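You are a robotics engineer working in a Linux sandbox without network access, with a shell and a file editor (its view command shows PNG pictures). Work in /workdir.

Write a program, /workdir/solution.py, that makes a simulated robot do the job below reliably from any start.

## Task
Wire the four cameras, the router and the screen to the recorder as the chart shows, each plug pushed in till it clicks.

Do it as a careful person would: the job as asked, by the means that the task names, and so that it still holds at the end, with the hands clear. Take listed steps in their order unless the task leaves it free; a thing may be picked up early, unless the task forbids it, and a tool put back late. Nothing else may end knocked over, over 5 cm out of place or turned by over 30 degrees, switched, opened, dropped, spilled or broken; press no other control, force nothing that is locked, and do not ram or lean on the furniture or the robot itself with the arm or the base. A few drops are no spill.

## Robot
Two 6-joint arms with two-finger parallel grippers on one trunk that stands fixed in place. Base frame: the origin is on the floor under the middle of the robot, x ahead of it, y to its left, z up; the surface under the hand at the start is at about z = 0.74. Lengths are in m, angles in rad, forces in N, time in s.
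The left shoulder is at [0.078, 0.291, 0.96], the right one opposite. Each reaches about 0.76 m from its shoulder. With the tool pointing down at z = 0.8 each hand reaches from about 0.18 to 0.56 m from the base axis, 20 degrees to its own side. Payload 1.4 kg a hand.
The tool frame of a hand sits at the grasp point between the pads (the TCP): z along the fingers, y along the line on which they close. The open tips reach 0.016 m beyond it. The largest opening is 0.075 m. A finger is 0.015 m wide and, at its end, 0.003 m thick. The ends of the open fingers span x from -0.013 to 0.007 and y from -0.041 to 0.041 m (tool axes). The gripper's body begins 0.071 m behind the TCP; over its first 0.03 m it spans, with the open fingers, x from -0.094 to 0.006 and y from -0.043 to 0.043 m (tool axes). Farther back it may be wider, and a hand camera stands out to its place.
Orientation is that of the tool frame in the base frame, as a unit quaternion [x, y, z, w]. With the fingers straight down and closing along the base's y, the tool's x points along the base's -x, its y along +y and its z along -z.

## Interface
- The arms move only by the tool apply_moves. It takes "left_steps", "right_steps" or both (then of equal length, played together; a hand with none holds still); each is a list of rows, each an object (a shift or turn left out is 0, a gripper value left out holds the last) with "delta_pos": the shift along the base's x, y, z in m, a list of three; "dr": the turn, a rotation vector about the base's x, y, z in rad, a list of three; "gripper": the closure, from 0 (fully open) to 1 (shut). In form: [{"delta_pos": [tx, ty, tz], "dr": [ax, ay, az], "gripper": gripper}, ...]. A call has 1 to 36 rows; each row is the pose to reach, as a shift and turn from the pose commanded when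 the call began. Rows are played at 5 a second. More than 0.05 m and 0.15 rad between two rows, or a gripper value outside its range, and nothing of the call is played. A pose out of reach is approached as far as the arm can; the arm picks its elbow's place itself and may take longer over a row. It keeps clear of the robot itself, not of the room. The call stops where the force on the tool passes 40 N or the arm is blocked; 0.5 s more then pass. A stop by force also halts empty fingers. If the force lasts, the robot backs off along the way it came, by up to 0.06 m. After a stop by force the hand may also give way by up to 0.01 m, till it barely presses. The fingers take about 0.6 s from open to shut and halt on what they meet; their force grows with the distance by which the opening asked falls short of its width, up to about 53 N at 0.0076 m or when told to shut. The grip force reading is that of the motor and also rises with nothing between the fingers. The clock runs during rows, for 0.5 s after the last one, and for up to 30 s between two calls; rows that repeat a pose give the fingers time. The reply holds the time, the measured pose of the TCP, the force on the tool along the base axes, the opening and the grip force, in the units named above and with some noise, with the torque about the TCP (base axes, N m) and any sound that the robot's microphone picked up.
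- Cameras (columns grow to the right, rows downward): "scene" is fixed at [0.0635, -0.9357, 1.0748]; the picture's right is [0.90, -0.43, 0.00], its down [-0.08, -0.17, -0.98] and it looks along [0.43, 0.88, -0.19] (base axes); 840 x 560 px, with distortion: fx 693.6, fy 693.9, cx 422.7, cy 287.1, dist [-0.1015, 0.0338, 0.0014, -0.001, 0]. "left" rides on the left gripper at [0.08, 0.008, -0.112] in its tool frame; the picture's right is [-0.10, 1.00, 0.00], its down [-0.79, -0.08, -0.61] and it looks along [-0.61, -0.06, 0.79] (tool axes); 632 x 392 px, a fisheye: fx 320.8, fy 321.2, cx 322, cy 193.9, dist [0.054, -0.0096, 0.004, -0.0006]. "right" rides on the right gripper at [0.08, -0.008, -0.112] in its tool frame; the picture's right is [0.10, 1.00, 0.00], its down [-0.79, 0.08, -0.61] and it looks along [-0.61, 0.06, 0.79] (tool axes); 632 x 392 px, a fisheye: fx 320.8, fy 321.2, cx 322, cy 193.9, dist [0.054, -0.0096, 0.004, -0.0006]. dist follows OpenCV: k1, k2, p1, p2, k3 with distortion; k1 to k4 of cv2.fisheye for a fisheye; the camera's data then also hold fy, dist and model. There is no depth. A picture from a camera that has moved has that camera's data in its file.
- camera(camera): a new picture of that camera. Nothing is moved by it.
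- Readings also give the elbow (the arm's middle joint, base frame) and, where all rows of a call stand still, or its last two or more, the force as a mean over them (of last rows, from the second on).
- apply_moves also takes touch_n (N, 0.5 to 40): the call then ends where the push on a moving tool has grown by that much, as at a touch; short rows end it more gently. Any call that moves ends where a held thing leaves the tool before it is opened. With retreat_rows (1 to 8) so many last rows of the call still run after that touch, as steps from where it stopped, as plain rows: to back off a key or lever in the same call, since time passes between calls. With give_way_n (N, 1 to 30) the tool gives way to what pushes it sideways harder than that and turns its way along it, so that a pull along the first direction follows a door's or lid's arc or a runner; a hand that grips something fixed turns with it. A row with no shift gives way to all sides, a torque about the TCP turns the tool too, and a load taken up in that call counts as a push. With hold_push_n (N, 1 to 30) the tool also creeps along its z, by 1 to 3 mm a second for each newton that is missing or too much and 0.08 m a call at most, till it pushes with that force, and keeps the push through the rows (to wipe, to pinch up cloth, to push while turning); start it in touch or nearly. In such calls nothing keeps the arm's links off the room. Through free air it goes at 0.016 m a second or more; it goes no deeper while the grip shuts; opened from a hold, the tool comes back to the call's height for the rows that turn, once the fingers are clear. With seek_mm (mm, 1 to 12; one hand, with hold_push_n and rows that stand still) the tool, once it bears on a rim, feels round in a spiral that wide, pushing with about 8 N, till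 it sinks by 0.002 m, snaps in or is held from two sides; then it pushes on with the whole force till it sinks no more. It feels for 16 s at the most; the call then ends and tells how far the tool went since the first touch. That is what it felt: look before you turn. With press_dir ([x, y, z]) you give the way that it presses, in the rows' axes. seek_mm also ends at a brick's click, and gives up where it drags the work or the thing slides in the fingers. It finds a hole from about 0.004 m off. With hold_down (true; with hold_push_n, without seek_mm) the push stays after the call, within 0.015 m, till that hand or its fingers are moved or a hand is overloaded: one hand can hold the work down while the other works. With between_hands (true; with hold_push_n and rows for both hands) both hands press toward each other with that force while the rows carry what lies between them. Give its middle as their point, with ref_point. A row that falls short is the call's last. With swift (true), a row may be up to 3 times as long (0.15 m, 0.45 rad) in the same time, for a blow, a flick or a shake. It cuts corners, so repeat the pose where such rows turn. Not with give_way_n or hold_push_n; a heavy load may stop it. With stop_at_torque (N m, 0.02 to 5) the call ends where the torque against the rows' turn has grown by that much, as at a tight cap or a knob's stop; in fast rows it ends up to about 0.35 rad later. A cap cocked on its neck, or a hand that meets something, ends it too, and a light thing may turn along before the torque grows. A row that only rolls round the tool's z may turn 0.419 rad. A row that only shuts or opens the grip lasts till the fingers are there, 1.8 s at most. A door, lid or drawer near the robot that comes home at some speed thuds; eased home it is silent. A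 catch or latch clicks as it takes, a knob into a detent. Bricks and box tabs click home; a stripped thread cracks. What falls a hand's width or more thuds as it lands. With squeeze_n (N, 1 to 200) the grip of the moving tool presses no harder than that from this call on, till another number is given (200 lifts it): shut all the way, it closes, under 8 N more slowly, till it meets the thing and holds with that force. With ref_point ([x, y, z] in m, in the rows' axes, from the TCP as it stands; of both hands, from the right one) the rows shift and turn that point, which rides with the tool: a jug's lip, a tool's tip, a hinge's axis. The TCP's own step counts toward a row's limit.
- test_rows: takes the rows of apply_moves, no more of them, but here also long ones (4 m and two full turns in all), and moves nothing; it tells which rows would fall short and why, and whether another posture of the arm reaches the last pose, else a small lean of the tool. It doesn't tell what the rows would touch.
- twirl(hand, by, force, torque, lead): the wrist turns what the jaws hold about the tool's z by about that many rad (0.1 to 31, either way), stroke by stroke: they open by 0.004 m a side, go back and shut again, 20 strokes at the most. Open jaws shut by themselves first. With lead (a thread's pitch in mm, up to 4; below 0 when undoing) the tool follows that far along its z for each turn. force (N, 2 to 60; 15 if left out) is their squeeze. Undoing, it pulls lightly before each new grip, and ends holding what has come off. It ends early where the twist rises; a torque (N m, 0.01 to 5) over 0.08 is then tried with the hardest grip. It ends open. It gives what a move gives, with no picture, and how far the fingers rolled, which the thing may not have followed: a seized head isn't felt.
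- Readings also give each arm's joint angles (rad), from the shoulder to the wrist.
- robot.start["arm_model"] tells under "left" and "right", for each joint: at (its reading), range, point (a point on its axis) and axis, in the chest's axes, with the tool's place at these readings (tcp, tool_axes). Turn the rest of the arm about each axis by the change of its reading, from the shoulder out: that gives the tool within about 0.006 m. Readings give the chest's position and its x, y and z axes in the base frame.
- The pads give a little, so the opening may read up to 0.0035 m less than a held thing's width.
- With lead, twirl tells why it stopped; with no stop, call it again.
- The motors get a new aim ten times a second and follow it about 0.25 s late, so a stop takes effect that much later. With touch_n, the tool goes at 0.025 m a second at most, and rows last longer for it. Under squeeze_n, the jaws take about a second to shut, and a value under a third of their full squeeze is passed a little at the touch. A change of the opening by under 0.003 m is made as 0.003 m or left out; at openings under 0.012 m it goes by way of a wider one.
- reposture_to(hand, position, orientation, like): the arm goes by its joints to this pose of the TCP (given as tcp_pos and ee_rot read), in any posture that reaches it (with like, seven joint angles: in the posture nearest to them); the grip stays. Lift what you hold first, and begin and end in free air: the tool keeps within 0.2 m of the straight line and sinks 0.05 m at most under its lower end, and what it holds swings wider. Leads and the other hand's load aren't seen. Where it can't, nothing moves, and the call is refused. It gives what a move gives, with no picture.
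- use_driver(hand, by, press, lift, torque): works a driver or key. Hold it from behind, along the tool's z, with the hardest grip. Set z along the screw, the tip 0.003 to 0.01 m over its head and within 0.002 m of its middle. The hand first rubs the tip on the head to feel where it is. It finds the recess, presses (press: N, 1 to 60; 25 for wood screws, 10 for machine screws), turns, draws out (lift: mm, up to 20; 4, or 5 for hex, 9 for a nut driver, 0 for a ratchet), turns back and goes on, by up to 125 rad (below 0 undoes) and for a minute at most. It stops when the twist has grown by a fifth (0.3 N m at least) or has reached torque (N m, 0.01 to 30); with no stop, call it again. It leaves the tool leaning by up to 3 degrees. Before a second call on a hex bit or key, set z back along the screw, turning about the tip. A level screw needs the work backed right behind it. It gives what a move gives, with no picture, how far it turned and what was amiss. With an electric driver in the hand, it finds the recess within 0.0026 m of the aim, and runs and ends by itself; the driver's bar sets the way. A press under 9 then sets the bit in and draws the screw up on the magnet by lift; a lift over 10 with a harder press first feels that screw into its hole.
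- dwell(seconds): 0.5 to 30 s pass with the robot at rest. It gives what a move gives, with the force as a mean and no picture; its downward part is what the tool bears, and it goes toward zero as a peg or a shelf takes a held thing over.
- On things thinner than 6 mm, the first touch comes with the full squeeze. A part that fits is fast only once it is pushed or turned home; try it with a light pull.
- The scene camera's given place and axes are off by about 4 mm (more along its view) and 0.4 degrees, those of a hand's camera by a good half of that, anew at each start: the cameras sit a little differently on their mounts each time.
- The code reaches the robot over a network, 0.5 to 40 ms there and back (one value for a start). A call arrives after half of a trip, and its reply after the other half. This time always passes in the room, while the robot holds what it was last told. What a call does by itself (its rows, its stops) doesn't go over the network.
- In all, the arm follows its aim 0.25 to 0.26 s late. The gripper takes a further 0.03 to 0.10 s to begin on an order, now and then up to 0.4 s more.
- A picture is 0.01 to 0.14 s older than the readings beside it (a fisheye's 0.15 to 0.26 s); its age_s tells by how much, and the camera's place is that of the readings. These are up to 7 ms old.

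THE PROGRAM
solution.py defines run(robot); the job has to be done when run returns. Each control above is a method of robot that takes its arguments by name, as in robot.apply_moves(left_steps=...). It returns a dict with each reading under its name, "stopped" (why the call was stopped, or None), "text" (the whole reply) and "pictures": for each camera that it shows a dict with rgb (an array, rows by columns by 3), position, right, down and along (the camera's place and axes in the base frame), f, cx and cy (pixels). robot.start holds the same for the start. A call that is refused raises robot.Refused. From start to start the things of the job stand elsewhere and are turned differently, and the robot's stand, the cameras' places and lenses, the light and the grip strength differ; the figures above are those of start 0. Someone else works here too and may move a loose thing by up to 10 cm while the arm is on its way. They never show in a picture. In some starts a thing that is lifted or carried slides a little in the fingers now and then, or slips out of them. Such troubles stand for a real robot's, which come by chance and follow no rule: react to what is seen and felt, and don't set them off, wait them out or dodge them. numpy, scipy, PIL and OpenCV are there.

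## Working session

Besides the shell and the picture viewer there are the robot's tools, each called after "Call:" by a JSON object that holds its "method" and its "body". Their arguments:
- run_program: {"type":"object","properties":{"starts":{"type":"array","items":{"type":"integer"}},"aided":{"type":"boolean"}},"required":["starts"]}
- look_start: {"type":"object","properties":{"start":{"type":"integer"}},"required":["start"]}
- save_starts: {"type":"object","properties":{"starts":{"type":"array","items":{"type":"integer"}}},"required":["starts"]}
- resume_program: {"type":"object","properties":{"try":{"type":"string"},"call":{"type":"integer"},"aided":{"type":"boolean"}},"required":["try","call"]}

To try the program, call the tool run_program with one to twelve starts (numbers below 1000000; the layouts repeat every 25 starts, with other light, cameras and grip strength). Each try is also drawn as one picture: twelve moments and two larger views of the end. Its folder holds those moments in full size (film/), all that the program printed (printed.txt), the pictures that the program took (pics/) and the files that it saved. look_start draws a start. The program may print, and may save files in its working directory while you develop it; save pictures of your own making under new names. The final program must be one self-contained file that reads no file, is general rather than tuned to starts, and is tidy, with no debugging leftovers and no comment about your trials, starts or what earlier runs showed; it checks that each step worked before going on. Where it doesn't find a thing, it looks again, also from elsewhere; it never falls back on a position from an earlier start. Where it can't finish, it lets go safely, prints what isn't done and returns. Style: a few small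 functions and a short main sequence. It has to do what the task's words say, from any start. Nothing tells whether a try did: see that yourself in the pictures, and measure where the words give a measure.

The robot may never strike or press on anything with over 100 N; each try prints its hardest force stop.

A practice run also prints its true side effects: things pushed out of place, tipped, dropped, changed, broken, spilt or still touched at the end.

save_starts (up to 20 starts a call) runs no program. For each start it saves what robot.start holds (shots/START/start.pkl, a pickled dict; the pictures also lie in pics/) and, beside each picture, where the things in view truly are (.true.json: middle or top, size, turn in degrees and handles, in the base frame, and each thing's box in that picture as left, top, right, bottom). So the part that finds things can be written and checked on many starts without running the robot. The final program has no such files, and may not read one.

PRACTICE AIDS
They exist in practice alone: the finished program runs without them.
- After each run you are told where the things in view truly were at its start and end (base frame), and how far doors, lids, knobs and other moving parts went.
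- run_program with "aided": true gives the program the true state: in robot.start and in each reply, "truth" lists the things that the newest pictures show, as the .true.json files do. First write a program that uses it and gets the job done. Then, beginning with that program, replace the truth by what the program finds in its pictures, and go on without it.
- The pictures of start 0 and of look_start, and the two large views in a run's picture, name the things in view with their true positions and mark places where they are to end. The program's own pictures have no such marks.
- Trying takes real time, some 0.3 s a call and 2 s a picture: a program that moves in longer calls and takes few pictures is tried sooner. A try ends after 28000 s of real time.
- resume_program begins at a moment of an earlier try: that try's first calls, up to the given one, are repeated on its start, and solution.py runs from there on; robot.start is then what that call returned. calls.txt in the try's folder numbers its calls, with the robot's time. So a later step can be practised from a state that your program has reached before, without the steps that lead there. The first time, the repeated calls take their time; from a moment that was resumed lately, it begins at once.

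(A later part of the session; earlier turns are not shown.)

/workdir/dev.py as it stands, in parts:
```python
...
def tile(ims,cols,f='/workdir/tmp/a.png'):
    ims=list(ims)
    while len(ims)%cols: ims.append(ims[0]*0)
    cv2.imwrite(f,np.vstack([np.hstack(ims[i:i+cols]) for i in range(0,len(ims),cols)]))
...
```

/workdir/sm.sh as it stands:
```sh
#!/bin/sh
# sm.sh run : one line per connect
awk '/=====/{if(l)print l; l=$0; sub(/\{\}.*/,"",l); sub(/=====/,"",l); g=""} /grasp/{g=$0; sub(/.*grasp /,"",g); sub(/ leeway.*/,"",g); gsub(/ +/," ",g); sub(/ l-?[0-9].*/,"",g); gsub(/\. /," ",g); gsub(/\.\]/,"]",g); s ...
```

Call:
{"method": "run_program", "body": {"starts": [26,27,29,31,32,35,36,37,41,45,47,49]}}

```text
start 26: the program ran to its end; ended at 1293 s after 880 calls; force stops 1, the hardest at 40 N; side effects: none; picture: runs/018_start26/film.png
truly, at the start (base frame, m): blue lead middle [0.255, 0.177, 0.743]; blue plug middle [0.262, 0.026, 0.746], turned -170.0 degrees; blue plug middle [0.301, 0.033, 0.746], turned -170.0 degrees; yellow lead middle [0.291, -0.381, 0.743]; yellow plug middle [0.328, -0.235, 0.746], turned -20.0 degrees; yellow plug middle [0.345, -0.244, 0.746], turned -13.0 degrees; green lead middle [0.378, -0.262, 0.748]; green plug middle [0.292, -0.142, 0.746], turned 28.0 degrees; green plug middle [0.327, -0.122, 0.746], turned 30.0 degrees; red lead middle [0.34, 0.11, 0.743]; red plug middle [0.325, -0.04, 0.746], turned -178.0 degrees; red plug middle [0.365, -0.039, 0.746], turned -178.0 degrees; white lead middle [0.446, 0.135, 0.743]; white plug middle [0.429, -0.01, 0.746], turned 172.0 degrees; white plug middle [0.468, -0.016, 0.746], turned 172.0 degrees; black lead middle [0.399, -0.277, 0.743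]
truly, at the end (base frame, m): blue lead middle [0.349, 0.089, 0.761]; blue plug middle [0.486, -0.021, 0.785], turned -91.0 degrees; blue plug middle [0.486, 0.199, 0.785], turned -89.0 degrees; yellow lead middle [0.371, 0.106, 0.765]; yellow plug middle [0.486, 0.274, 0.785], turned -89.0 degrees; yellow plug middle [0.486, -0.066, 0.785], turned -92.0 degrees; green lead middle [0.425, -0.296, 0.777]; green plug middle [0.486, -0.114, 0.785], turned -88.0 degrees; green plug middle [0.486, -0.475, 0.785], turned -92.0 degrees; red lead middle [0.386, -0.289, 0.77]; red plug middle [0.486, -0.4, 0.785], turned -92.0 degrees; red plug middle [0.486, -0.16, 0.785], turned -89.0 degrees; white lead middle [0.342, 0.074, 0.759]; white plug middle [0.486, 0.025, 0.785], turned -90.0 degrees; white plug middle [0.487, 0.112, 0.785], turned -90.0 degrees; black lead middle [0.348, -0.266, 0.758]

start 27: the program ran to its end; ended at 1753 s after 1107 calls; force stops 1, the hardest at 40 N; side effects: none; picture: runs/018_start27/film.png
truly, at the start (base frame, m): blue lead middle [0.224, 0.17, 0.743]; blue plug middle [0.188, 0.023, 0.746], turned 174.0 degrees; blue plug middle [0.228, 0.019, 0.746], turned 174.0 degrees; yellow lead middle [0.261, -0.312, 0.744]; yellow plug middle [0.29, -0.163, 0.746], turned -19.0 degrees; yellow plug middle [0.322, -0.177, 0.746], turned -13.0 degrees; green lead middle [0.227, -0.254, 0.743]; green plug middle [0.203, -0.104, 0.746], turned 2.0 degrees; green plug middle [0.243, -0.106, 0.746], turned -4.0 degrees; red lead middle [0.291, 0.183, 0.743]; red plug middle [0.28, 0.033, 0.746], turned -177.0 degrees; red plug middle [0.32, 0.035, 0.746], turned -177.0 degrees; white lead middle [0.364,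 0.238, 0.743]; white plug middle [0.361, 0.087, 0.746], turned -174.0 degrees; white plug middle [0.401, 0.091, 0.746], turned -174.0 degrees; black lead middle [0.344, -0.177, 0.743]
truly, at the end (base frame, m): blue lead middle [0.318, 0.232, 0.756]; blue plug middle [0.304, 0.337, 0.753], turned -27.0 degrees; blue plug middle [0.436, 0.25, 0.785], turned -90.0 degrees; yellow lead middle [0.349, 0.113, 0.767]; yellow plug middle [0.436, 0.324, 0.786], turned -89.0 degrees; yellow plug middle [0.436, -0.018, 0.785], turned -88.0 degrees; green lead middle [0.335, -0.223, 0.762]; green plug middle [0.436, -0.062, 0.784], turned -92.0 degrees; green plug middle [0.436, -0.424, 0.785], turned -92.0 degrees; red lead middle [0.317, -0.229, 0.761]; red plug middle [0.436, -0.109, 0.785], turned -89.0 degrees; red plug middle [0.436, -0.35, 0.785], turned -91.0 degrees; white lead middle [0.308, 0.15, 0.756]; white plug middle [0.436, 0.075, 0.785], turned -89.0 degrees; white plug middle [0.436, 0.162, 0.785], turned -90.0 degrees; black lead middle [0.322, -0.268, 0.758]

start 29: the program ran to its end; ended at 1065 s after 724 calls; force stops 0; side effects: none; picture: runs/018_start29/film.png
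truly, at the start (base frame, m): blue lead middle [0.346, 0.153, 0.744]; blue plug middle [0.254, 0.035, 0.746], turned 155.0 degrees; blue plug middle [0.281, 0.017, 0.747], turned 147.0 degrees; yellow lead middle [0.371, -0.301, 0.743]; yellow plug middle [0.331, -0.157, 0.746], turned 7.0 degrees; yellow plug middle [0.373, -0.149, 0.746], turned 3.0 degrees; green lead middle [0.3, -0.29, 0.743]; green plug middle [0.245, -0.147, 0.746], turned 19.0 degrees; green plug middle [0.282, -0.144, 0.746], turned 14.0 degrees; red lead middle [0.356, 0.112, 0.745]; red plug middle [0.334, -0.036, 0.746], turned -180.0 degrees; red plug middle [0.374, -0.039, 0.746], turned 178.0 degrees; white lead middle [0.461, 0.129, 0.744]; white plug middle [0.423, -0.011, 0.746], turned 163.0 degrees; white plug middle [0.461, -0.023, 0.746], turned 163.0 degrees; black lead middle [0.446, -0.371, 0.743]
truly, at the end (base frame, m): blue lead middle [0.398, 0.015, 0.768]; blue plug middle [0.486, -0.021, 0.785], turned -89.0 degrees; blue plug middle [0.486, 0.199, 0.785], turned -88.0 degrees; yellow lead middle [0.374, 0.097, 0.763]; yellow plug middle [0.486, 0.274, 0.785], turned -88.0 degrees; yellow plug middle [0.486, -0.067, 0.785], turned -91.0 degrees; green lead middle [0.377, -0.295, 0.76]; green plug middle [0.486, -0.114, 0.784], turned -88.0 degrees; green plug middle [0.486, -0.474, 0.785], turned -92.0 degrees; red lead middle [0.392, -0.212, 0.768]; red plug middle [0.486, -0.4, 0.785], turned -92.0 degrees; red plug middle [0.486, -0.159, 0.785], turned -90.0 degrees; white lead middle [0.352, 0.102, 0.755]; white plug middle [0.486, 0.025, 0.785], turned -90.0 degrees; white plug middle [0.486, 0.112, 0.785], turned -90.0 degrees; black lead middle [0.353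, -0.276, 0.753]

start 31: the program ran to its end; ended at 1224 s after 816 calls; force stops 1, the hardest at 40 N; side effects: none; picture: runs/018_start31/film.png
truly, at the start (base frame, m): blue lead middle [0.287, 0.057, 0.743]; blue plug middle [0.293, -0.094, 0.746], turned -170.0 degrees; blue plug middle [0.333, -0.087, 0.746], turned -170.0 degrees; yellow lead middle [0.404, -0.393, 0.743]; yellow plug middle [0.384, -0.244, 0.746], turned 0.0 degrees; yellow plug middle [0.424, -0.244, 0.746], turned 0.0 degrees; green lead middle [0.288, -0.384, 0.743]; green plug middle [0.272, -0.234, 0.746], turned -2.0 degrees; green plug middle [0.312, -0.235, 0.746], turned -2.0 degrees; red lead middle [0.377, -0.017, 0.743]; red plug middle [0.338, -0.162, 0.746], turned 172.0 degrees; red plug middle [0.378, -0.168, 0.746], turned 172.0 degrees; white lead middle [0.492, 0.022, 0.743]; white plug middle [0.445, -0.117, 0.746], turned 160.0 degrees; white plug middle [0.483, -0.131, 0.746], turned 160.0 degrees; black lead middle [0.504, -0.398, 0.743]
truly, at the end (base frame, m): blue lead middle [0.399, -0.012, 0.761]; blue plug middle [0.536, -0.121, 0.785], turned -91.0 degrees; blue plug middle [0.536, 0.099, 0.785], turned -89.0 degrees; yellow lead middle [0.42, 0.003, 0.766]; yellow plug middle [0.536, 0.174, 0.785], turned -89.0 degrees; yellow plug middle [0.536, -0.167, 0.785], turned -91.0 degrees; green lead middle [0.423, -0.393, 0.767]; green plug middle [0.536, -0.214, 0.785], turned -89.0 degrees; green plug middle [0.536, -0.575, 0.785], turned -92.0 degrees; red lead middle [0.432, -0.386, 0.773]; red plug middle [0.536, -0.5, 0.785], turned -91.0 degrees; red plug middle [0.536, -0.259, 0.785], turned -90.0 degrees; white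 lead middle [0.391, -0.021, 0.758]; white plug middle [0.536, -0.075, 0.785], turned -90.0 degrees; white plug middle [0.536, 0.012, 0.785], turned -90.0 degrees; black lead middle [0.393, -0.351, 0.759]

start 32: the program ran to its end; ended at 931 s after 645 calls; force stops 1, the hardest at 40 N; side effects: none; picture: runs/018_start32/film.png
truly, at the start (base frame, m): blue lead middle [0.332, 0.253, 0.744]; blue plug middle [0.327, 0.102, 0.746], turned -174.0 degrees; blue plug middle [0.367, 0.106, 0.746], turned -175.0 degrees; yellow lead middle [0.393, -0.218, 0.743]; yellow plug middle [0.385, -0.067, 0.746], turned 0.0 degrees; yellow plug middle [0.425, -0.072, 0.746], turned -5.0 degrees; green lead middle [0.319, -0.292, 0.743]; green plug middle [0.283, -0.145, 0.746], turned 6.0 degrees; green plug middle [0.323, -0.141, 0.746], turned 6.0 degrees; red lead middle [0.363, 0.154, 0.743]; red plug middle [0.349, 0.004, 0.746], turned -178.0 degrees; red plug middle [0.389, 0.005, 0.746], turned -178.0 degrees; white lead middle [0.48, 0.171, 0.743]; white plug middle [0.462, 0.021, 0.746], turned -179.0 degrees; white plug middle [0.502, 0.021, 0.746], turned -179.0 degrees; black lead middle [0.465, -0.247, 0.743]
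truly, at the end (base frame, m): blue lead middle [0.399, 0.139, 0.76]; blue plug middle [0.536, 0.029, 0.785], turned -91.0 degrees; blue plug middle [0.536, 0.249, 0.785], turned -89.0 degrees; yellow lead middle [0.42, 0.154, 0.765]; yellow plug middle [0.537, 0.325, 0.785], turned -90.0 degrees; yellow plug middle [0.536, -0.017, 0.785], turned -91.0 degrees; green lead middle [0.425, -0.244, 0.764]; green plug middle [0.536, -0.064, 0.785], turned -88.0 degrees; green plug middle [0.536, -0.425, 0.785], turned -91.0 degrees; red lead middle [0.401, -0.229, 0.762]; red plug middle [0.536, -0.35, 0.785], turned -92.0 degrees; red plug middle [0.536, -0.11, 0.785], turned -89.0 degrees; white lead middle [0.394, 0.141, 0.758]; white plug middle [0.537, 0.075, 0.785], turned -90.0 degrees; white plug middle [0.536, 0.162, 0.785], turned -90.0 degrees; black lead middle [0.393, -0.218, 0.757]

start 35: the program ran to its end; ended at 1734 s after 1144 calls; force stops 0; side effects: none; picture: runs/018_start35/film.png
truly, at the start (base frame, m): blue lead middle [0.288, 0.261, 0.743]; blue plug middle [0.266, 0.111, 0.746], turned 179.0 degrees; blue plug middle [0.306, 0.111, 0.746], turned 179.0 degrees; yellow lead middle [0.354, -0.243, 0.743]; yellow plug middle [0.334, -0.094, 0.746], turned 0.0 degrees; yellow plug middle [0.374, -0.094, 0.746], turned 0.0 degrees; green lead middle [0.288, -0.229, 0.743]; green plug middle [0.26, -0.081, 0.746], turned 3.0 degrees; green plug middle [0.3, -0.079, 0.746], turned 3.0 degrees; red lead middle [0.36, 0.263, 0.744]; red plug middle [0.341, 0.113, 0.746], turned -180.0 degrees; red plug middle [0.381, 0.114, 0.746], turned -179.0 degrees; white lead middle [0.378, 0.14, 0.743]; white plug middle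 [0.36, -0.01, 0.746], turned -179.0 degrees; white plug middle [0.4, -0.009, 0.746], turned -179.0 degrees; black lead middle [0.444, -0.242, 0.743]
truly, at the end (base frame, m): blue lead middle [0.35, 0.137, 0.759]; blue plug middle [0.486, 0.029, 0.785], turned -92.0 degrees; blue plug middle [0.486, 0.249, 0.785], turned -88.0 degrees; yellow lead middle [0.374, 0.137, 0.767]; yellow plug middle [0.486, 0.324, 0.785], turned -88.0 degrees; yellow plug middle [0.486, -0.018, 0.785], turned -88.0 degrees; green lead middle [0.375, -0.243, 0.763]; green plug middle [0.486, -0.064, 0.785], turned -89.0 degrees; green plug middle [0.486, -0.424, 0.785], turned -92.0 degrees; red lead middle [0.402, -0.161, 0.771]; red plug middle [0.486, -0.35, 0.785], turned -92.0 degrees; red plug middle [0.486, -0.109, 0.785], turned -90.0 degrees; white lead middle [0.322, 0.152, 0.753]; white plug middle [0.387, 0.093, 0.749], turned -62.0 degrees; white plug middle [0.487, 0.162, 0.785], turned -90.0 degrees; black lead middle [0.343, -0.217, 0.756]

start 36: the program ran to its end; ended at 1760 s after 1106 calls; force stops 2, the hardest at 40 N; side effects: none; picture: runs/018_start36/film.png
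truly, at the start (base frame, m): blue lead middle [0.313, 0.198, 0.743]; blue plug middle [0.268, 0.054, 0.746], turned 170.0 degrees; blue plug middle [0.307, 0.047, 0.746], turned 170.0 degrees; yellow lead middle [0.36, -0.293, 0.744]; yellow plug middle [0.334, -0.144, 0.746], turned 0.0 degrees; yellow plug middle [0.374, -0.144, 0.746], turned 1.0 degrees; green lead middle [0.288, -0.206, 0.743]; green plug middle [0.228, -0.077, 0.746], turned 32.0 degrees; green plug middle [0.262, -0.055, 0.746], turned 32.0 degrees; red lead middle [0.323, 0.089, 0.744]; red plug middle [0.315, -0.06, 0.746], turned -175.0 degrees; red plug middle [0.355, -0.057, 0.746], turned -175.0 degrees; white lead middle [0.422, 0.118, 0.743]; white plug middle [0.392, -0.03, 0.746], turned 176.0 degrees; white plug middle [0.432, -0.032, 0.746], turned 176.0 degrees; black lead middle [0.417, -0.317, 0.744]
truly, at the end (base frame, m): blue lead middle [0.416, 0.012, 0.768]; blue plug middle [0.486, -0.021, 0.785], turned -89.0 degrees; blue plug middle [0.486, 0.199, 0.785], turned -88.0 degrees; yellow lead middle [0.38, 0.087, 0.762]; yellow plug middle [0.486, 0.274, 0.785], turned -88.0 degrees; yellow plug middle [0.484, -0.066, 0.784], turned -93.0 degrees; green lead middle [0.376, -0.29, 0.759]; green plug middle [0.486, -0.114, 0.785], turned -88.0 degrees; green plug middle [0.486, -0.474, 0.785], turned -92.0 degrees; red lead middle [0.381, -0.222, 0.774]; red plug middle [0.485, -0.399, 0.785], turned -92.0 degrees; red plug middle [0.485, -0.159, 0.785], turned -92.0 degrees; white lead middle [0.342, 0.076, 0.757]; white plug middle [0.486, 0.025, 0.785], turned -90.0 degrees; white plug middle [0.486, 0.112, 0.785], turned -90.0 degrees; black lead middle [0.342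, -0.208, 0.755]

start 37: the program ran to its end; ended at 992 s after 672 calls; force stops 0; side effects: none; picture: runs/018_start37/film.png
truly, at the start (base frame, m): blue lead middle [0.366, 0.29, 0.744]; blue plug middle [0.27, 0.171, 0.746], turned 147.0 degrees; blue plug middle [0.302, 0.157, 0.746], turned 150.0 degrees; yellow lead middle [0.354, -0.193, 0.743]; yellow plug middle [0.334, -0.044, 0.746], turned 0.0 degrees; yellow plug middle [0.374, -0.044, 0.746], turned 0.0 degrees; green lead middle [0.221, -0.25, 0.743]; green plug middle [0.239, -0.101, 0.746], turned -14.0 degrees; green plug middle [0.278, -0.111, 0.746], turned -14.0 degrees; red lead middle [0.407, 0.186, 0.745]; red plug middle [0.328, 0.062, 0.746], turned 162.0 degrees; red plug middle [0.373, 0.033, 0.746], turned 161.0 degrees; white lead middle [0.432, 0.221, 0.745]; white plug middle [0.418, 0.073, 0.747], turned -173.0 degrees; white plug middle [0.459, 0.071, 0.746], turned 179.0 degrees; black lead middle [0.438, -0.169, 0.743]
truly, at the end (base frame, m): blue lead middle [0.356, 0.19, 0.763]; blue plug middle [0.486, 0.079, 0.785], turned -91.0 degrees; yellow lead middle [0.377, 0.205, 0.759]; yellow plug middle [0.486, 0.033, 0.785], turned -91.0 degrees; green lead middle [0.376, -0.195, 0.763]; green plug middle [0.486, -0.014, 0.785], turned -89.0 degrees; green plug middle [0.486, -0.375, 0.785], turned -91.0 degrees; red lead middle [0.352, -0.177, 0.761]; red plug middle [0.486, -0.3, 0.785], turned -90.0 degrees; red plug middle [0.486, -0.059, 0.785], turned -89.0 degrees; white lead middle [0.344, 0.182, 0.76]; white plug middle [0.486, 0.125, 0.785], turned -90.0 degrees; white plug middle [0.486, 0.212, 0.784], turned -90.0 degrees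; black lead middle [0.356, -0.172, 0.757]; black plug middle [0.484, -0.105, 0.785], turned -90.0 degrees; black plug middle [0.484, -0.198, 0.785], turned -90.0 degrees

start 41: the program ran to its end; ended at 1786 s after 1100 calls; force stops 1, the hardest at 41 N; side effects: none; picture: runs/018_start41/film.png
truly, at the start (base frame, m): blue lead middle [0.406, 0.018, 0.746]; blue plug middle [0.302, -0.09, 0.746], turned 148.0 degrees; blue plug middle [0.336, -0.111, 0.746], turned 148.0 degrees; yellow lead middle [0.498, -0.424, 0.744]; yellow plug middle [0.482, -0.274, 0.746], turned -2.0 degrees; yellow plug middle [0.522, -0.275, 0.746], turned -2.0 degrees; green lead middle [0.363, -0.335, 0.743]; green plug middle [0.366, -0.184, 0.746], turned -8.0 degrees; green plug middle [0.405, -0.19, 0.746], turned -8.0 degrees; red lead middle [0.338, 0.137, 0.743]; red plug middle [0.373, -0.01, 0.746], turned -159.0 degrees; red plug middle [0.41, 0.004, 0.746], turned -159.0 degrees; white lead middle [0.467, 0.037, 0.743]; white plug middle [0.403, -0.094, 0.746], turned 152.0 degrees; white plug middle [0.438, -0.113, 0.746], turned 152.0 degrees; black lead middle [0.487, -0.341, 0.743]
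truly, at the end (base frame, m): blue lead middle [0.446, -0.038, 0.779]; blue plug middle [0.536, -0.071, 0.785], turned -90.0 degrees; blue plug middle [0.536, 0.149, 0.785], turned -88.0 degrees; yellow lead middle [0.463, 0.044, 0.777]; yellow plug middle [0.536, 0.225, 0.785], turned -89.0 degrees; yellow plug middle [0.535, -0.116, 0.785], turned -92.0 degrees; green lead middle [0.432, -0.324, 0.769]; green plug middle [0.535, -0.164, 0.785], turned -88.0 degrees; green plug middle [0.535, -0.524, 0.785], turned -93.0 degrees; red lead middle [0.426, -0.28, 0.771]; red plug middle [0.536, -0.449, 0.785], turned -92.0 degrees; red plug middle [0.536, -0.209, 0.785], turned -92.0 degrees; white lead middle [0.42, 0.084, 0.752]; white plug middle [0.352, -0.064, 0.747], turned 152.0 degrees; white plug middle [0.408, 0.084, 0.752], turned -80.0 degrees; black lead middle [0.405, -0.199, 0.756]

start 45: the program ran to its end; ended at 1727 s after 1154 calls; force stops 0; side effects: none; picture: runs/018_start45/film.png
truly, at the start (base frame, m): blue lead middle [0.215, 0.019, 0.743]; blue plug middle [0.211, -0.132, 0.746], turned -174.0 degrees; blue plug middle [0.251, -0.127, 0.746], turned -174.0 degrees; yellow lead middle [0.382, -0.397, 0.745]; yellow plug middle [0.346, -0.255, 0.746], turned 7.0 degrees; yellow plug middle [0.374, -0.244, 0.746], turned 1.0 degrees; green lead middle [0.293, -0.343, 0.743]; green plug middle [0.254, -0.194, 0.746], turned 8.0 degrees; green plug middle [0.295, -0.195, 0.746], turned 7.0 degrees; red lead middle [0.377, 0.032, 0.744]; red plug middle [0.333, -0.112, 0.746], turned 169.0 degrees; red plug middle [0.369, -0.118, 0.746], turned 178.0 degrees; white lead middle [0.423, 0.013, 0.744]; white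 plug middle [0.428, -0.138, 0.746], turned -176.0 degrees; white plug middle [0.464, -0.131, 0.746], turned -170.0 degrees; black lead middle [0.421, -0.453, 0.743]
truly, at the end (base frame, m): blue lead middle [0.406, -0.03, 0.774]; blue plug middle [0.486, -0.121, 0.785], turned -91.0 degrees; blue plug middle [0.486, 0.1, 0.785], turned -89.0 degrees; yellow lead middle [0.369, 0.005, 0.769]; yellow plug middle [0.486, 0.174, 0.785], turned -88.0 degrees; yellow plug middle [0.486, -0.166, 0.785], turned -92.0 degrees; green lead middle [0.376, -0.393, 0.762]; green plug middle [0.486, -0.214, 0.785], turned -88.0 degrees; green plug middle [0.486, -0.574, 0.785], turned -92.0 degrees; red lead middle [0.324, -0.298, 0.763]; red plug middle [0.38, -0.406, 0.748], turned 95.0 degrees; red plug middle [0.486, -0.26, 0.785], turned -88.0 degrees; white lead middle [0.344, -0.015, 0.758]; white plug middle [0.486, -0.075, 0.785], turned -90.0 degrees; white plug middle [0.486, 0.012, 0.785], turned -90.0 degrees; black lead middle [0.348, -0.373, 0.755]

start 47: the program ran to its end; ended at 1758 s after 1124 calls; force stops 0; side effects: none; picture: runs/018_start47/film.png
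truly, at the start (base frame, m): blue lead middle [0.297, 0.241, 0.744]; blue plug middle [0.284, 0.09, 0.746], turned -177.0 degrees; blue plug middle [0.324, 0.093, 0.746], turned -177.0 degrees; yellow lead middle [0.442, -0.311, 0.744]; yellow plug middle [0.384, -0.179, 0.746], turned 13.0 degrees; yellow plug middle [0.415, -0.157, 0.746], turned 16.0 degrees; green lead middle [0.383, -0.204, 0.743]; green plug middle [0.303, -0.08, 0.746], turned 23.0 degrees; green plug middle [0.336, -0.058, 0.746], turned 26.0 degrees; red lead middle [0.353, 0.247, 0.743]; red plug middle [0.386, 0.101, 0.746], turned -161.0 degrees; red plug middle [0.424, 0.114, 0.746], turned -159.0 degrees; white lead middle [0.462, 0.166, 0.743]; white plug middle [0.461, 0.013, 0.746], turned -164.0 degrees; white plug middle [0.5, 0.024, 0.746], turned -164.0 degrees; black lead middle [0.497, -0.215, 0.743]
truly, at the end (base frame, m): blue lead middle [0.413, 0.097, 0.762]; blue plug middle [0.536, 0.028, 0.785], turned -88.0 degrees; blue plug middle [0.536, 0.249, 0.785], turned -88.0 degrees; yellow lead middle [0.466, 0.106, 0.778]; yellow plug middle [0.536, 0.324, 0.785], turned -88.0 degrees; yellow plug middle [0.536, -0.018, 0.784], turned -88.0 degrees; green lead middle [0.479, -0.197, 0.782]; green plug middle [0.536, -0.063, 0.785], turned 88.0 degrees; green plug middle [0.536, -0.424, 0.785], turned -92.0 degrees; red lead middle [0.472, -0.151, 0.778]; red plug middle [0.536, -0.349, 0.785], turned -92.0 degrees; red plug middle [0.536, -0.109, 0.785], turned -92.0 degrees; white lead middle [0.385, 0.111, 0.754]; white plug middle [0.536, 0.074, 0.785], turned -88.0 degrees; white plug middle [0.439, 0.15, 0.748], turned 36.0 degrees; black lead middle [0.395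, -0.203, 0.761]

start 49: the program ran to its end; ended at 1767 s after 1127 calls; force stops 4, the hardest at 50 N; side effects: none; picture: runs/018_start49/film.png
truly, at the start (base frame, m): blue lead middle [0.248, 0.137, 0.743]; blue plug middle [0.176, 0.005, 0.746], turned 159.0 degrees; blue plug middle [0.213, -0.009, 0.746], turned 159.0 degrees; yellow lead middle [0.304, -0.293, 0.743]; yellow plug middle [0.284, -0.144, 0.746], turned 0.0 degrees; yellow plug middle [0.324, -0.144, 0.746], turned 0.0 degrees; green lead middle [0.221, -0.36, 0.743]; green plug middle [0.213, -0.209, 0.746], turned -5.0 degrees; green plug middle [0.253, -0.212, 0.746], turned -5.0 degrees; red lead middle [0.334, 0.198, 0.744]; red plug middle [0.286, 0.056, 0.746], turned 171.0 degrees; red plug middle [0.323, 0.046, 0.746], turned 171.0 degrees; white lead middle [0.363, 0.189, 0.745]; white plug middle [0.383, 0.047, 0.746], turned -161.0 degrees; white plug middle [0.414, 0.043, 0.746], turned -166.0 degrees; black lead middle [0.373, -0.311, 0.743]
truly, at the end (base frame, m): blue lead middle [0.323, 0.048, 0.768]; blue plug middle [0.436, -0.021, 0.785], turned -90.0 degrees; blue plug middle [0.436, 0.2, 0.785], turned -91.0 degrees; yellow lead middle [0.336, 0.09, 0.766]; yellow plug middle [0.436, 0.274, 0.785], turned -88.0 degrees; yellow plug middle [0.436, -0.067, 0.785], turned -90.0 degrees; green lead middle [0.326, -0.294, 0.762]; green plug middle [0.436, -0.114, 0.785], turned -88.0 degrees; green plug middle [0.436, -0.474, 0.785], turned -92.0 degrees; red lead middle [0.372, -0.2, 0.777]; red plug middle [0.436, -0.399, 0.785], turned -92.0 degrees; red plug middle [0.436, -0.159, 0.785], turned -92.0 degrees; white lead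 middle [0.318, -0.013, 0.757]; white plug middle [0.368, -0.005, 0.753], turned -42.0 degrees; white plug middle [0.436, 0.112, 0.785], turned -90.0 degrees; black lead middle [0.3, -0.266, 0.754]
```

```bash
cd /workdir; for s in 27 35 36 41 45 47 49; do echo "== $s"; ./sm.sh 018_start$s | grep -v -E "^[^|]*\|[^|]* OK$" | sed 's/ q[01]\.[0-9]*//g; s/ IND / I/g; s/ D 0 / D/g; s/t0\./t/g'; done
```

```text
== 27
[ 142  228.5]  3 ('blue', '1')  |r[-259 86] -88 I-38 t-0.76 rev !is_barred |r[-257 85] -88 I-38 t-0.76 rev !is_barred |r[-257 86] -88 I-38 t-0.68 rev L |l[-70 4] -134 D -4 t45 !lead_alone |l[-74 1] -123 I-38 t25 L |l[-105 44] -119 D 4 t68 !lead_alone |l[-116 50] -113 I-38 t25 L
[ 329  600.3]  5 ('green', '3')  |r[-247 -66] 90 Dt68 F L |r[-83 -14] 68 Dt68 OK
[ 445  768.2]  7 ('yellow', 'YARD')  |r[-169 31] 50 I0 t25 L |r[-149 26] -6 I0 t00 L |r[-149 30] -4 I0 t00 L |r[-143 38] 4 I4 t00 L |r[-141 42] 7 I-4 t00 L |r[-138 45] 8 I-4 t25 L |l[-76 51] 1 Dt76 OK
[ 599  999.8]  8 ('red', '4')  |l[-132 91] -87 D -4 t68 F L |l[-135 -7] -59 D -4 t68 F L |l[-153 48] -69 D 4 t68 OK
[ 697 1143.0]  9 ('red', 'JETTY')  |r[-248 -148] -135 I0 t30 rev L |r[-154 -334] -81 Dt76 OK
[ 924 1468.5]  14 ('blue', '1')  |l[-86 104] -124 D 4 t76 F !it_should |l[-76 80] -130 D -4 t58 F L |l[-140 12] -131 Dt76 F L |l[-78 52] -15 Dt68 F L
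== 35
[ 318  473.5]  7 ('yellow', 'YARD')  |r[-183 89] 75 I0 t25 L |l[-157 13] -27 D -4 t76 OK
[ 428  631.5]  9 ('red', 'JETTY')  |r[-173 124] -41 Dt76 F L |r[-138 -78] -2 Dt76 OK
[ 497  730.5]  10 ('white', 'NET')  |l[-137 65] -80 I-62 t25 !lead_alone |l[-114 74] -59 D 4 t68 F L |l[-87 135] -27 Dt68 F L |l[-59 138] -89 D -4 t45 !was_seen |l[-72 123] -52 I-79 t25 L |l[-58 133] -80 D 4 t68 F !it_should |l[-79 149] -25 I-37 t25 !lead_alone
[ 777 1153.1]  14 ('white', 'NET')  |l[ -7 294] -173 I4 t-0.76 rev !lead_alone |l[-82 156] -57 I-37 t25 !lead_alone |l[-75 154] -63 Dt68 F L |l[-109 119] -65 Dt68 F L |l[-87 131] -74 Dt68 F L |l[-111 130] -61 D 4 t68 F L |l[-84 128] -77 Dt68 F L
[ 938 1418.1]  15 ('black', 'SCREEN')  | !not_reach | !not_reach | !the_socket !the_plug !the_plug |r[ -7 -207] -172 I4 t-0.68 rev !lead_alone !the_plug
== 36
[ 349  526.0]  7 ('red', 'JETTY')  |l[-213 16] -73 I0 t25 L |r[-194 -12] -33 Dt76 OK
[ 412  621.0]  8 ('yellow', '2')  |r[-125 -54] 91 Dt68 !plug_back |r[-122 -29] 68 I-50 t25 !plug_back |r[-108 -21] 57 D -4 t68 F L |r[-139 38] 53 Dt68 L |r[-164 46] 63 Dt68 !lead_alone |r[-164 46] 64 I-134 t25 L |r[-149 30] 71 D 4 t68 OK
[ 643  993.9]  10 ('white', 'NET')  |l[-112 115] -81 I-38 t25 L |l[-142 124] -65 Dt68 OK
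[ 703 1082.8]  11 ('black', 'SCREEN')  |r[-102 -13] -63 I-38 t25 L |r[-88 0] -56 I-38 t25 !plug_back |r[-54 43] -72 D 4 t68 !was_seen |r[-64 0] 80 Dt68 !was_seen |r[-64 21] -77 D -4 t76 !it_should !the_plug |l[-258 -84] -135 I-62 t25 L
[ 957 1528.9]  13 ('black', 'MONITOR')  | L re OK |r[ -94 -165] 6 D 4 t68 F L |r[-48 8] -89 I9 t-0.00 rev !lead_alone |r[-47 16] -79 D -4 t45 !was_seen
== 41
[ 324  482.3]  7 ('red', 'JETTY')  |r[-249 -98] -101 I0 t00 L |r[-201 -147] -72 Dt76 OK
[ 389  578.9]  8 ('white', 'ROUTER')  |l[-114 27] -118 Dt68 !plug_back |l[-120 27] -110 I-38 t45 !plug_back |l[-122 28] -108 D 4 t68 F L |l[-196 139] -73 Dt68 !lead_alone |l[-197 140] -71 I-38 t25 L |l[-212 177] -104 Dt68 !lead_alone |l[-213 174] -94 I-38 t25 L
[ 508  804.1]  9 ('white', 'NET')  |l[-216 198] -104 Dt68 F L |l[-181 155] -76 Dt68 !lead_alone |l[-178 150] -73 I-38 t25 L |l[-211 199] -96 Dt68 !lead_alone |l[-211 198] -95 I-38 t25 L |l[-213 201] -107 Dt68 !lead_alone |l[-213 198] -93 I-38 t25 L
[ 619 1002.9]  10 ('black', 'SCREEN')  |r[-94 -52] 68 Dt68 !was_seen |r[-94 -52] 68 I-74 t25 !lead_alone |r[-93 -53] 68 D -4 t68 !was_seen |r[-93 -52] 69 I-62 t25 L |r[-109 5] 64 D -4 t68 F L |r[-76 -11] 45 D 4 t68 F L |r[-146 24] 58 Dt68 !lead_alone
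[ 829 1353.9]  11 ('yellow', 'YARD')  |l[-27 16] -150 I9 t-0.58 rev !was_seen |r[-116 -26] 149 I-9 t-0.25 rev !lead_alone |r[-351 -45] 149 I-94 t-0.00 rev L |l[-286 82] -97 Dt76 OK
[1004 1631.7]  14 ('white', 'ROUTER')  |l[-186 150] -90 Dt68 !lead_alone |l[-184 150] -90 I-58 t-0.25 rev L |l[-112 167] -38 Dt68 F L
== 45
[ 146  236.0]  3 ('blue', '1')  |l[-289 57] -89 Dt68 F L |l[-202 139] -85 Dt68 OK
[ 334  504.6]  7 ('red', 'JETTY')  |l[-265 73] -116 I0 t68 L |r[-197 42] -24 I0 t00 L |r[-149 20] 6 Dt76 F L |r[-108 20] 67 Dt76 F !plug_back |r[-139 -29] 8 I-38 t25 L |r[-169 -4] -17 Dt76 F L |r[-145 -15] 12 Dt76 F L
[ 552  842.7]  9 ('yellow', 'YARD')  |l[-120 -15] 9 D -4 t76 F !plug_back |r[-111 -0] -10 I-38 t25 L |l[-123 199] 20 I-38 t25 L |l[-85 256] 24 Dt76 OK
[ 685 1044.1]  11 ('white', 'NET')  |l[-56 78] -36 I-86 t25 !lead_alone |l[-57 76] -40 Dt68 OK
[ 822 1230.7]  14 ('red', 'JETTY')  |r[-174 -21] -8 I-4 t25 L |r[-153 -66] -11 Dt76 F L |r[ -93 -233] 28 Dt76 F L |r[ -89 -148] 18 Dt76 F L |r[-159 -95] 31 Dt76 F L |r[ -87 -148] 11 Dt76 F L |r[-154 -323] -11 Dt76 F L
[1020 1536.9]  15 ('black', 'SCREEN')  | L re OK |r[ -76 -161] -10 Dt68 OK
== 47
[  20   41.1]  0 ('white', 'ROUTER')  |l[-51 65] -74 Dt68 F L |l[-152 53] -63 Dt68 OK
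[ 302  468.6]  6 ('red', '4')  |l[-163 141] -71 Dt76 !lead_alone |l[-132 143] -60 I-38 t25 L |l[-166 38] -70 D 4 t76 OK
[ 390  603.4]  7 ('red', 'JETTY')  |l[-47 -12] 16 I-74 t25 L |r[-39 -54] -7 I-97 t25 L |r[-140 -20] 17 Dt76 OK
[ 471  730.4]  8 ('yellow', '2')  |r[-128 -101] 108 I-38 t25 L |r[-212 -77] 87 Dt68 OK
[ 533  825.4]  9 ('yellow', 'YARD')  |r[-159 -88] 110 I0 t25 L |l[-199 35] -9 Dt76 F L |l[-106 349] -4 Dt76 F L |l[-90 336] -16 Dt76 OK
[ 724 1101.7]  10 ('white', 'NET')  |l[-75 114] -44 D -4 t68 !plug_back |l[-79 114] -33 I-38 t25 L |l[-131 110] -16 Dt68 OK
[ 892 1353.1]  12 ('white', 'ROUTER')  | L re OK |l[-135 328] 30 Dt68 F L |l[-77 288] 108 D -4 t45 !was_seen |l[-96 295] 71 D -4 t68 !was_seen |l[-98 293] 71 D -4 t68 !was_seen |l[ -8 295] -173 I4 t-0.76 rev !lead_alone |l[-88 296] 114 I9 t-0.25 rev L
[1073 1663.8]  15 ('white', 'ROUTER')  |l[-105 152] 120 I9 t-0.25 rev L
== 49
[ 149  239.3]  3 ('blue', '1')  |l[-259 131] -94 Dt68 F L |l[-92 64] -37 Dt68 OK
[ 264  404.6]  5 ('green', '3')  |r[-237 -119] 87 Dt68 F L |r[ -84 -331] 24 Dt68 OK
[ 380  566.5]  7 ('yellow', 'YARD')  |r[-180 86] 73 I0 t25 L |l[-71 100] 0 Dt76 OK
[ 491  727.8]  9 ('red', 'JETTY')  |l[-156 141] -52 I0 t25 !plug_back |l[-193 122] -67 I-38 t25 L |r[-131 101] -30 Dt76 F L |r[-99 109] 42 Dt76 F !plug_back |r[-101 60] 44 I-67 t25 L |r[-159 -66] 151 Dt76 F L |r[ -90 -141] 42 D -4 t76 OK
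[ 754 1130.3]  11 ('white', 'NET')  |r[-135 -10] 101 D -4 t68 F !plug_back |l[-120 87] -117 Dt68 !lead_alone |r[-103 86] 67 I-38 t25 !lead_alone |r[-93 87] 56 D 4 t68 !lead_alone |l[-76 85] 42 D 4 t68 !lead_alone |r[-82 90] 23 D 4 t68 !was_seen |l[-79 86] 36 D 4 t68 !lead_alone
[1034 1601.5]  15 ('white', 'NET')  |r[-76 89] 30 D 4 t68 !lead_alone |l[-79 88] 35 D 4 t68 !lead_alone
```

```bash
cd /workdir && cat seg.sh; ./seg.sh 018_start47 880 925 "spot|seat" | cut -c1-140 | head -24; echo; ./seg.sh 018_start45 1020 1045 spot | cut -c1-140| head -20; echo; ./seg.sh 018_start36 957 980 spot | cut -c1-140 | head -20; grep -h "] doubtful" runs/018*/out.txt
```

```text
#!/bin/sh
# seg.sh run first last [exclude]: raw log lines between call numbers
awk -v a=$2 -v b=$3 '/^\[/{n=substr($0,2,4)+0} n>=a && n<=b' runs/$1/out.txt | grep -v -E "trace error${4:+|$4}" | sed 's/  */ /g' | cut -c1-150
[ 892 1353.1] doubtful {'ROUTER', 'SCREEN', 'MONITOR'} open set()
[ 892 1353.1] ===== 12 ('white', 'ROUTER') {} resume at 891
[ 897 1364.5] shut 0.0152 49.7 pad [-1.4 -0. -1.7] tilt 0.76 tipz 36.1
[ 898 1364.5] slip [2.1 0. 7.5] marks 6 nose [ 11.8 202.6 44.2]
[ 899 1366.2] push 0 nose [ 13.8 202.6 47.1] ang [-0.1 -0.1 0. ] [0.0, -0.9, 2.9]
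[ 899 1366.2] press False [13.8 0.7 2.1]
[ 900 1368.0] push 0 nose [ 14.8 201.8 54.2] ang [-1.7 -4.4 0.4] [23.9, -3.7, -16.5]
 [#901 t=1369.7] {'heard': 'pop'}
[ 901 1369.7] push -4 nose [-27.2 203. 36.8] ang [ 0.7 2.3 -0.5] [2.6, -0.8, 0.4]
[ 902 1370.9] push 0 nose [-27.4 202.9 37.1] ang [-0.2 -0.1 0.1] [1.8, -1.0, 0.0]
[ 902 1370.9] drawn None [-27.4 1. -7.9]
[ 902 1370.9] way down [-172.6 187.5 18.5] -0 room 2
[ 904 1374.8] off [ -54. 22. -22. -131. 109. -30.] [19.2, 3.3, -9.5] tcp [-127.3 205.7 101.4]
[ 905 1376.1] off [ 1. -4. -4. -56. 27. -11.] [4.3, -3.2, -1.9] tcp [-188.2 183. 92.7]
[ 906 1376.1] way down [-148.6 325. 18.5] -0 room 52
[ 912 1387.0] laid [-140.5 325.2 56.1] ypr[ 0.3 17.3 0. ]
[ 912 1387.0] REPRESSED ROUTER False
[ 914 1389.5] grasp l at [-131. 326.] 41 q0.73 D -4 t0.68 l0 w0 o34 leeway 0.67 room 0.059 hazard 1.7
[ 916 1393.5] grasp l at [-135. 328.] 30 q0.70 D 0 t0.68 l0 w0 o34 leeway 0.58 room 0.062 hazard 0.0
[ 918 1397.0] refined [-136.9 327. 9.3] ypr[31.2 0.9 -1.8] 0.39 marks 2
[ 921 1402.6] shut 0.0121 50.1 pad [ 0.2 -0. -0.3] tilt 0.68 tipz 41.5

[1020 1536.9] laid [ -92.1 -283.2 54.2] ypr[-42.4 4.9 57.9]
[1020 1536.9] ===== 15 ('black', 'SCREEN') {} resume at 1020
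[1024 1545.7] shut 0.0192 56.9 pad [ 1.9 0. -0.1] tilt 0.76 tipz 37.8
[1025 1545.7] slip [-0.1 -0. -0.3] marks 8 nose [ 8. -115.4 44.6]
[1026 1547.2] push 6 nose [ 6.6 -114.6 44.9] ang [ 0.3 0.4 -0.1] [-11.6, 1.0, 4.0]
[1027 1547.2] slip [0.1 0. 0.3] marks 6 nose [ 7.4 -115.6 44.8]
[1028 1548.6] push 10 nose [ 7. -114.3 45.6] ang [0.2 0.2 0.1] [-18.7, 0.2, 5.2]
[1029 1548.6] slip [-0. -0. -0.] marks 6 nose [ 7.2 -115.6 45.2]
[1030 1550.1] push 13 nose [ 6.9 -115. 45.6] ang [-0.2 0.4 0.1] [-22.5, -1.7, 3.8]
[1031 1550.1] slip [-0. -0. -0.] marks 6 nose [ 6.7 -115.8 45.1]
[1032 1551.6] push 16 nose [ 6.4 -115.3 45.4] ang [-0.3 0.5 0.1] [-21.9, -0.4, 6.2]
[1033 1551.6] slip [-0. -0. -0.] marks 6 nose [ 6.5 -115.9 45.1]
[1034 1554.3] push 16 nose [ 5.7 -115.9 44.4] ang [0.2 0.1 0. ] [-22.8, 0.4, 4.6]
[1035 1554.3] slip [-0. -0. -0.] marks 6 nose [ 6.9 -115.8 44.9]
 [#1036 t=1557.5] {'stopped': 'stopped in row 10 (right hand): the arm was blocked; the commanded pose is now the measured one'}
[1036 1557.5] push 19 nose [ 9.6 -117.3 43.8] ang [-0.1 0.7 -0.3] [0.0, 0.3, -3.8]
[1037 1559.1] push 0 nose [ 9.6 -117.2 44. ] ang [ 0. -0. 0.] [2.1, -0.5, -3.3]
[1037 1559.1] press False [ 9.6 -2.3 -1. ]
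[1038 1560.8] push 0 nose [ 9.6 -116.8 45.1] ang [-0.1 -3.3 -0.2] [24.1, 0.0, -21.8]
 [#1039 t=1562.5] {'heard': 'pop'}

[ 957 1528.9] REPRESSED ROUTER True
[ 957 1528.9] ===== 13 ('black', 'MONITOR') {} resume at 956
[ 961 1537.6] shut 0.0192 50.1 pad [ 3.4 -0. 3.6] tilt 0.76 tipz 40.9
[ 962 1537.6] slip [0.5 0. 1.4] marks 7 nose [ 7.6 -208.7 43.9]
[ 963 1539.1] push 6 nose [ 6.7 -208.4 44.8] ang [-0.2 0.4 0.1] [-11.7, 0.5, 6.4]
[ 964 1539.1] slip [-0. 0. -0.] marks 7 nose [ 8. -208.8 45.1]
[ 965 1540.6] push 10 nose [ 7.3 -208.1 45.4] ang [-0.1 0.3 -0.3] [-18.5, -1.1, 5.3]
[ 966 1540.6] slip [-0. 0. -0.] marks 5 nose [ 7.6 -209. 45.1]
[ 967 1542.0] push 13 nose [ 7.4 -209. 45.1] ang [-0.4 0.3 -0.1] [-17.2, 0.3, 4.2]
[ 968 1542.0] slip [-0. 0. -0.] marks 7 nose [ 8.2 -208.6 45. ]
[ 969 1543.5] push 16 nose [ 7.7 -208.3 44.9] ang [-0.2 0.2 -0.2] [-23.9, -0.7, 4.9]
[ 970 1543.5] slip [-0. 0. -0.] marks 7 nose [ 8.3 -208.5 45. ]
[ 971 1546.2] push 16 nose [ 7.6 -208.6 43.9] ang [-0.3 -0.1 -0.1] [-23.3, 0.1, 4.3]
[ 972 1546.2] slip [-0. 0. -0.] marks 7 nose [ 8.4 -208.5 44.9]
[ 973 1548.8] push 19 nose [ 7.9 -208.7 45.3] ang [-0.3 -0.1 -0.1] [-25.9, 0.9, 3.5]
[ 974 1548.8] slip [-0. 0. -0.] marks 7 nose [ 8.3 -208.6 45. ]
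[ 975 1551.5] push 22 nose [ 7.7 -208.7 44.6] ang [-0.1 -0.1 -0. ] [-27.6, 0.7, 2.9]
[ 976 1551.5] slip [-0. 0. -0.] marks 7 nose [ 8.4 -208.5 45. ]
 [#977 t=1554.2] {'stopped': 'stopped in row 10 (right hand): the arm was blocked; the commanded pose is now the measured one'}
[ 977 1554.2] push 24 nose [ 11.2 -208.7 45. ] ang [-0.2 1. -0. ] [-0.3, 0.3, -1.5]
[ 632  954.0] doubtful {'SCREEN', 'YARD', 'ROUTER', 'MONITOR'} open set()
[ 807 1197.4] doubtful {'SCREEN', 'MONITOR', 'ROUTER'} open set()
[ 876 1408.6] doubtful {'ROUTER', 'SCREEN', 'MONITOR'} open {'1'}
[1106 1750.0] doubtful {'ROUTER', 'SCREEN', 'MONITOR'} open {'1'}
[ 651  971.6] doubtful {'MONITOR', 'ROUTER', 'SCREEN'} open set()
[ 719 1103.1] doubtful {'4', 'MONITOR', 'SCREEN', 'ROUTER'} open set()
[ 544  799.9] doubtful {'MONITOR', 'ROUTER', 'SCREEN'} open set()
[ 727 1087.5] doubtful {'ROUTER', 'MONITOR', 'SCREEN'} open {'NET'}
[1093 1664.2] doubtful {'ROUTER', 'MONITOR'} open {'NET', 'SCREEN'}
[ 933 1497.0] doubtful {'4', 'ROUTER', '2', 'MONITOR'} open {'SCREEN'}
[1105 1757.1] doubtful {'4', 'ROUTER', '2'} open {'MONITOR', 'SCREEN'}
[ 598  894.5] doubtful {'ROUTER', 'YARD', 'SCREEN'} open set()
[ 956 1574.0] doubtful {'1', 'MONITOR'} open {'SCREEN', 'NET', 'ROUTER'}
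[1099 1782.9] doubtful {'MONITOR'} open {'SCREEN', 'NET', 'ROUTER'}
[ 774 1171.5] doubtful {'ROUTER', 'SCREEN', 'MONITOR'} open {'JETTY'}
[1153 1724.0] doubtful {'ROUTER', 'SCREEN', 'MONITOR'} open {'JETTY'}
[ 892 1353.1] doubtful {'ROUTER', 'SCREEN', 'MONITOR'} open set()
[1073 1663.8] doubtful {'SCREEN', 'MONITOR'} open {'ROUTER'}
[1123 1755.2] doubtful {'SCREEN', 'MONITOR'} open {'ROUTER'}
[ 962 1512.8] doubtful {'1', 'MONITOR', 'ROUTER'} open {'NET'}
[1126 1764.2] doubtful {'ROUTER'} open {'NET'}
```

```bash
cd /workdir && ls runs/018_start47/film; python3 - <<'E'
import cv2,glob,numpy as np
from dev import *
ims=[]
for s in (35,36,41,45,47,49):
    f=sorted(glob.glob(f'runs/018_start{s}/film/*'))
    im=cv2.imread([x for x in f if 'end' in x][-1] if any('end' in x for x in f) else f[-1]); ims.append(cv2.resize(im,(640,427)))
tile(ims,3)
E
```

```text
00_0s.png
01_61s.png
02_114s.png
03_182s.png
04_285s.png
05_443s.png
06_614s.png
07_797s.png
08_983s.png
09_1214s.png
10_1502s.png
11_1758s.png
```

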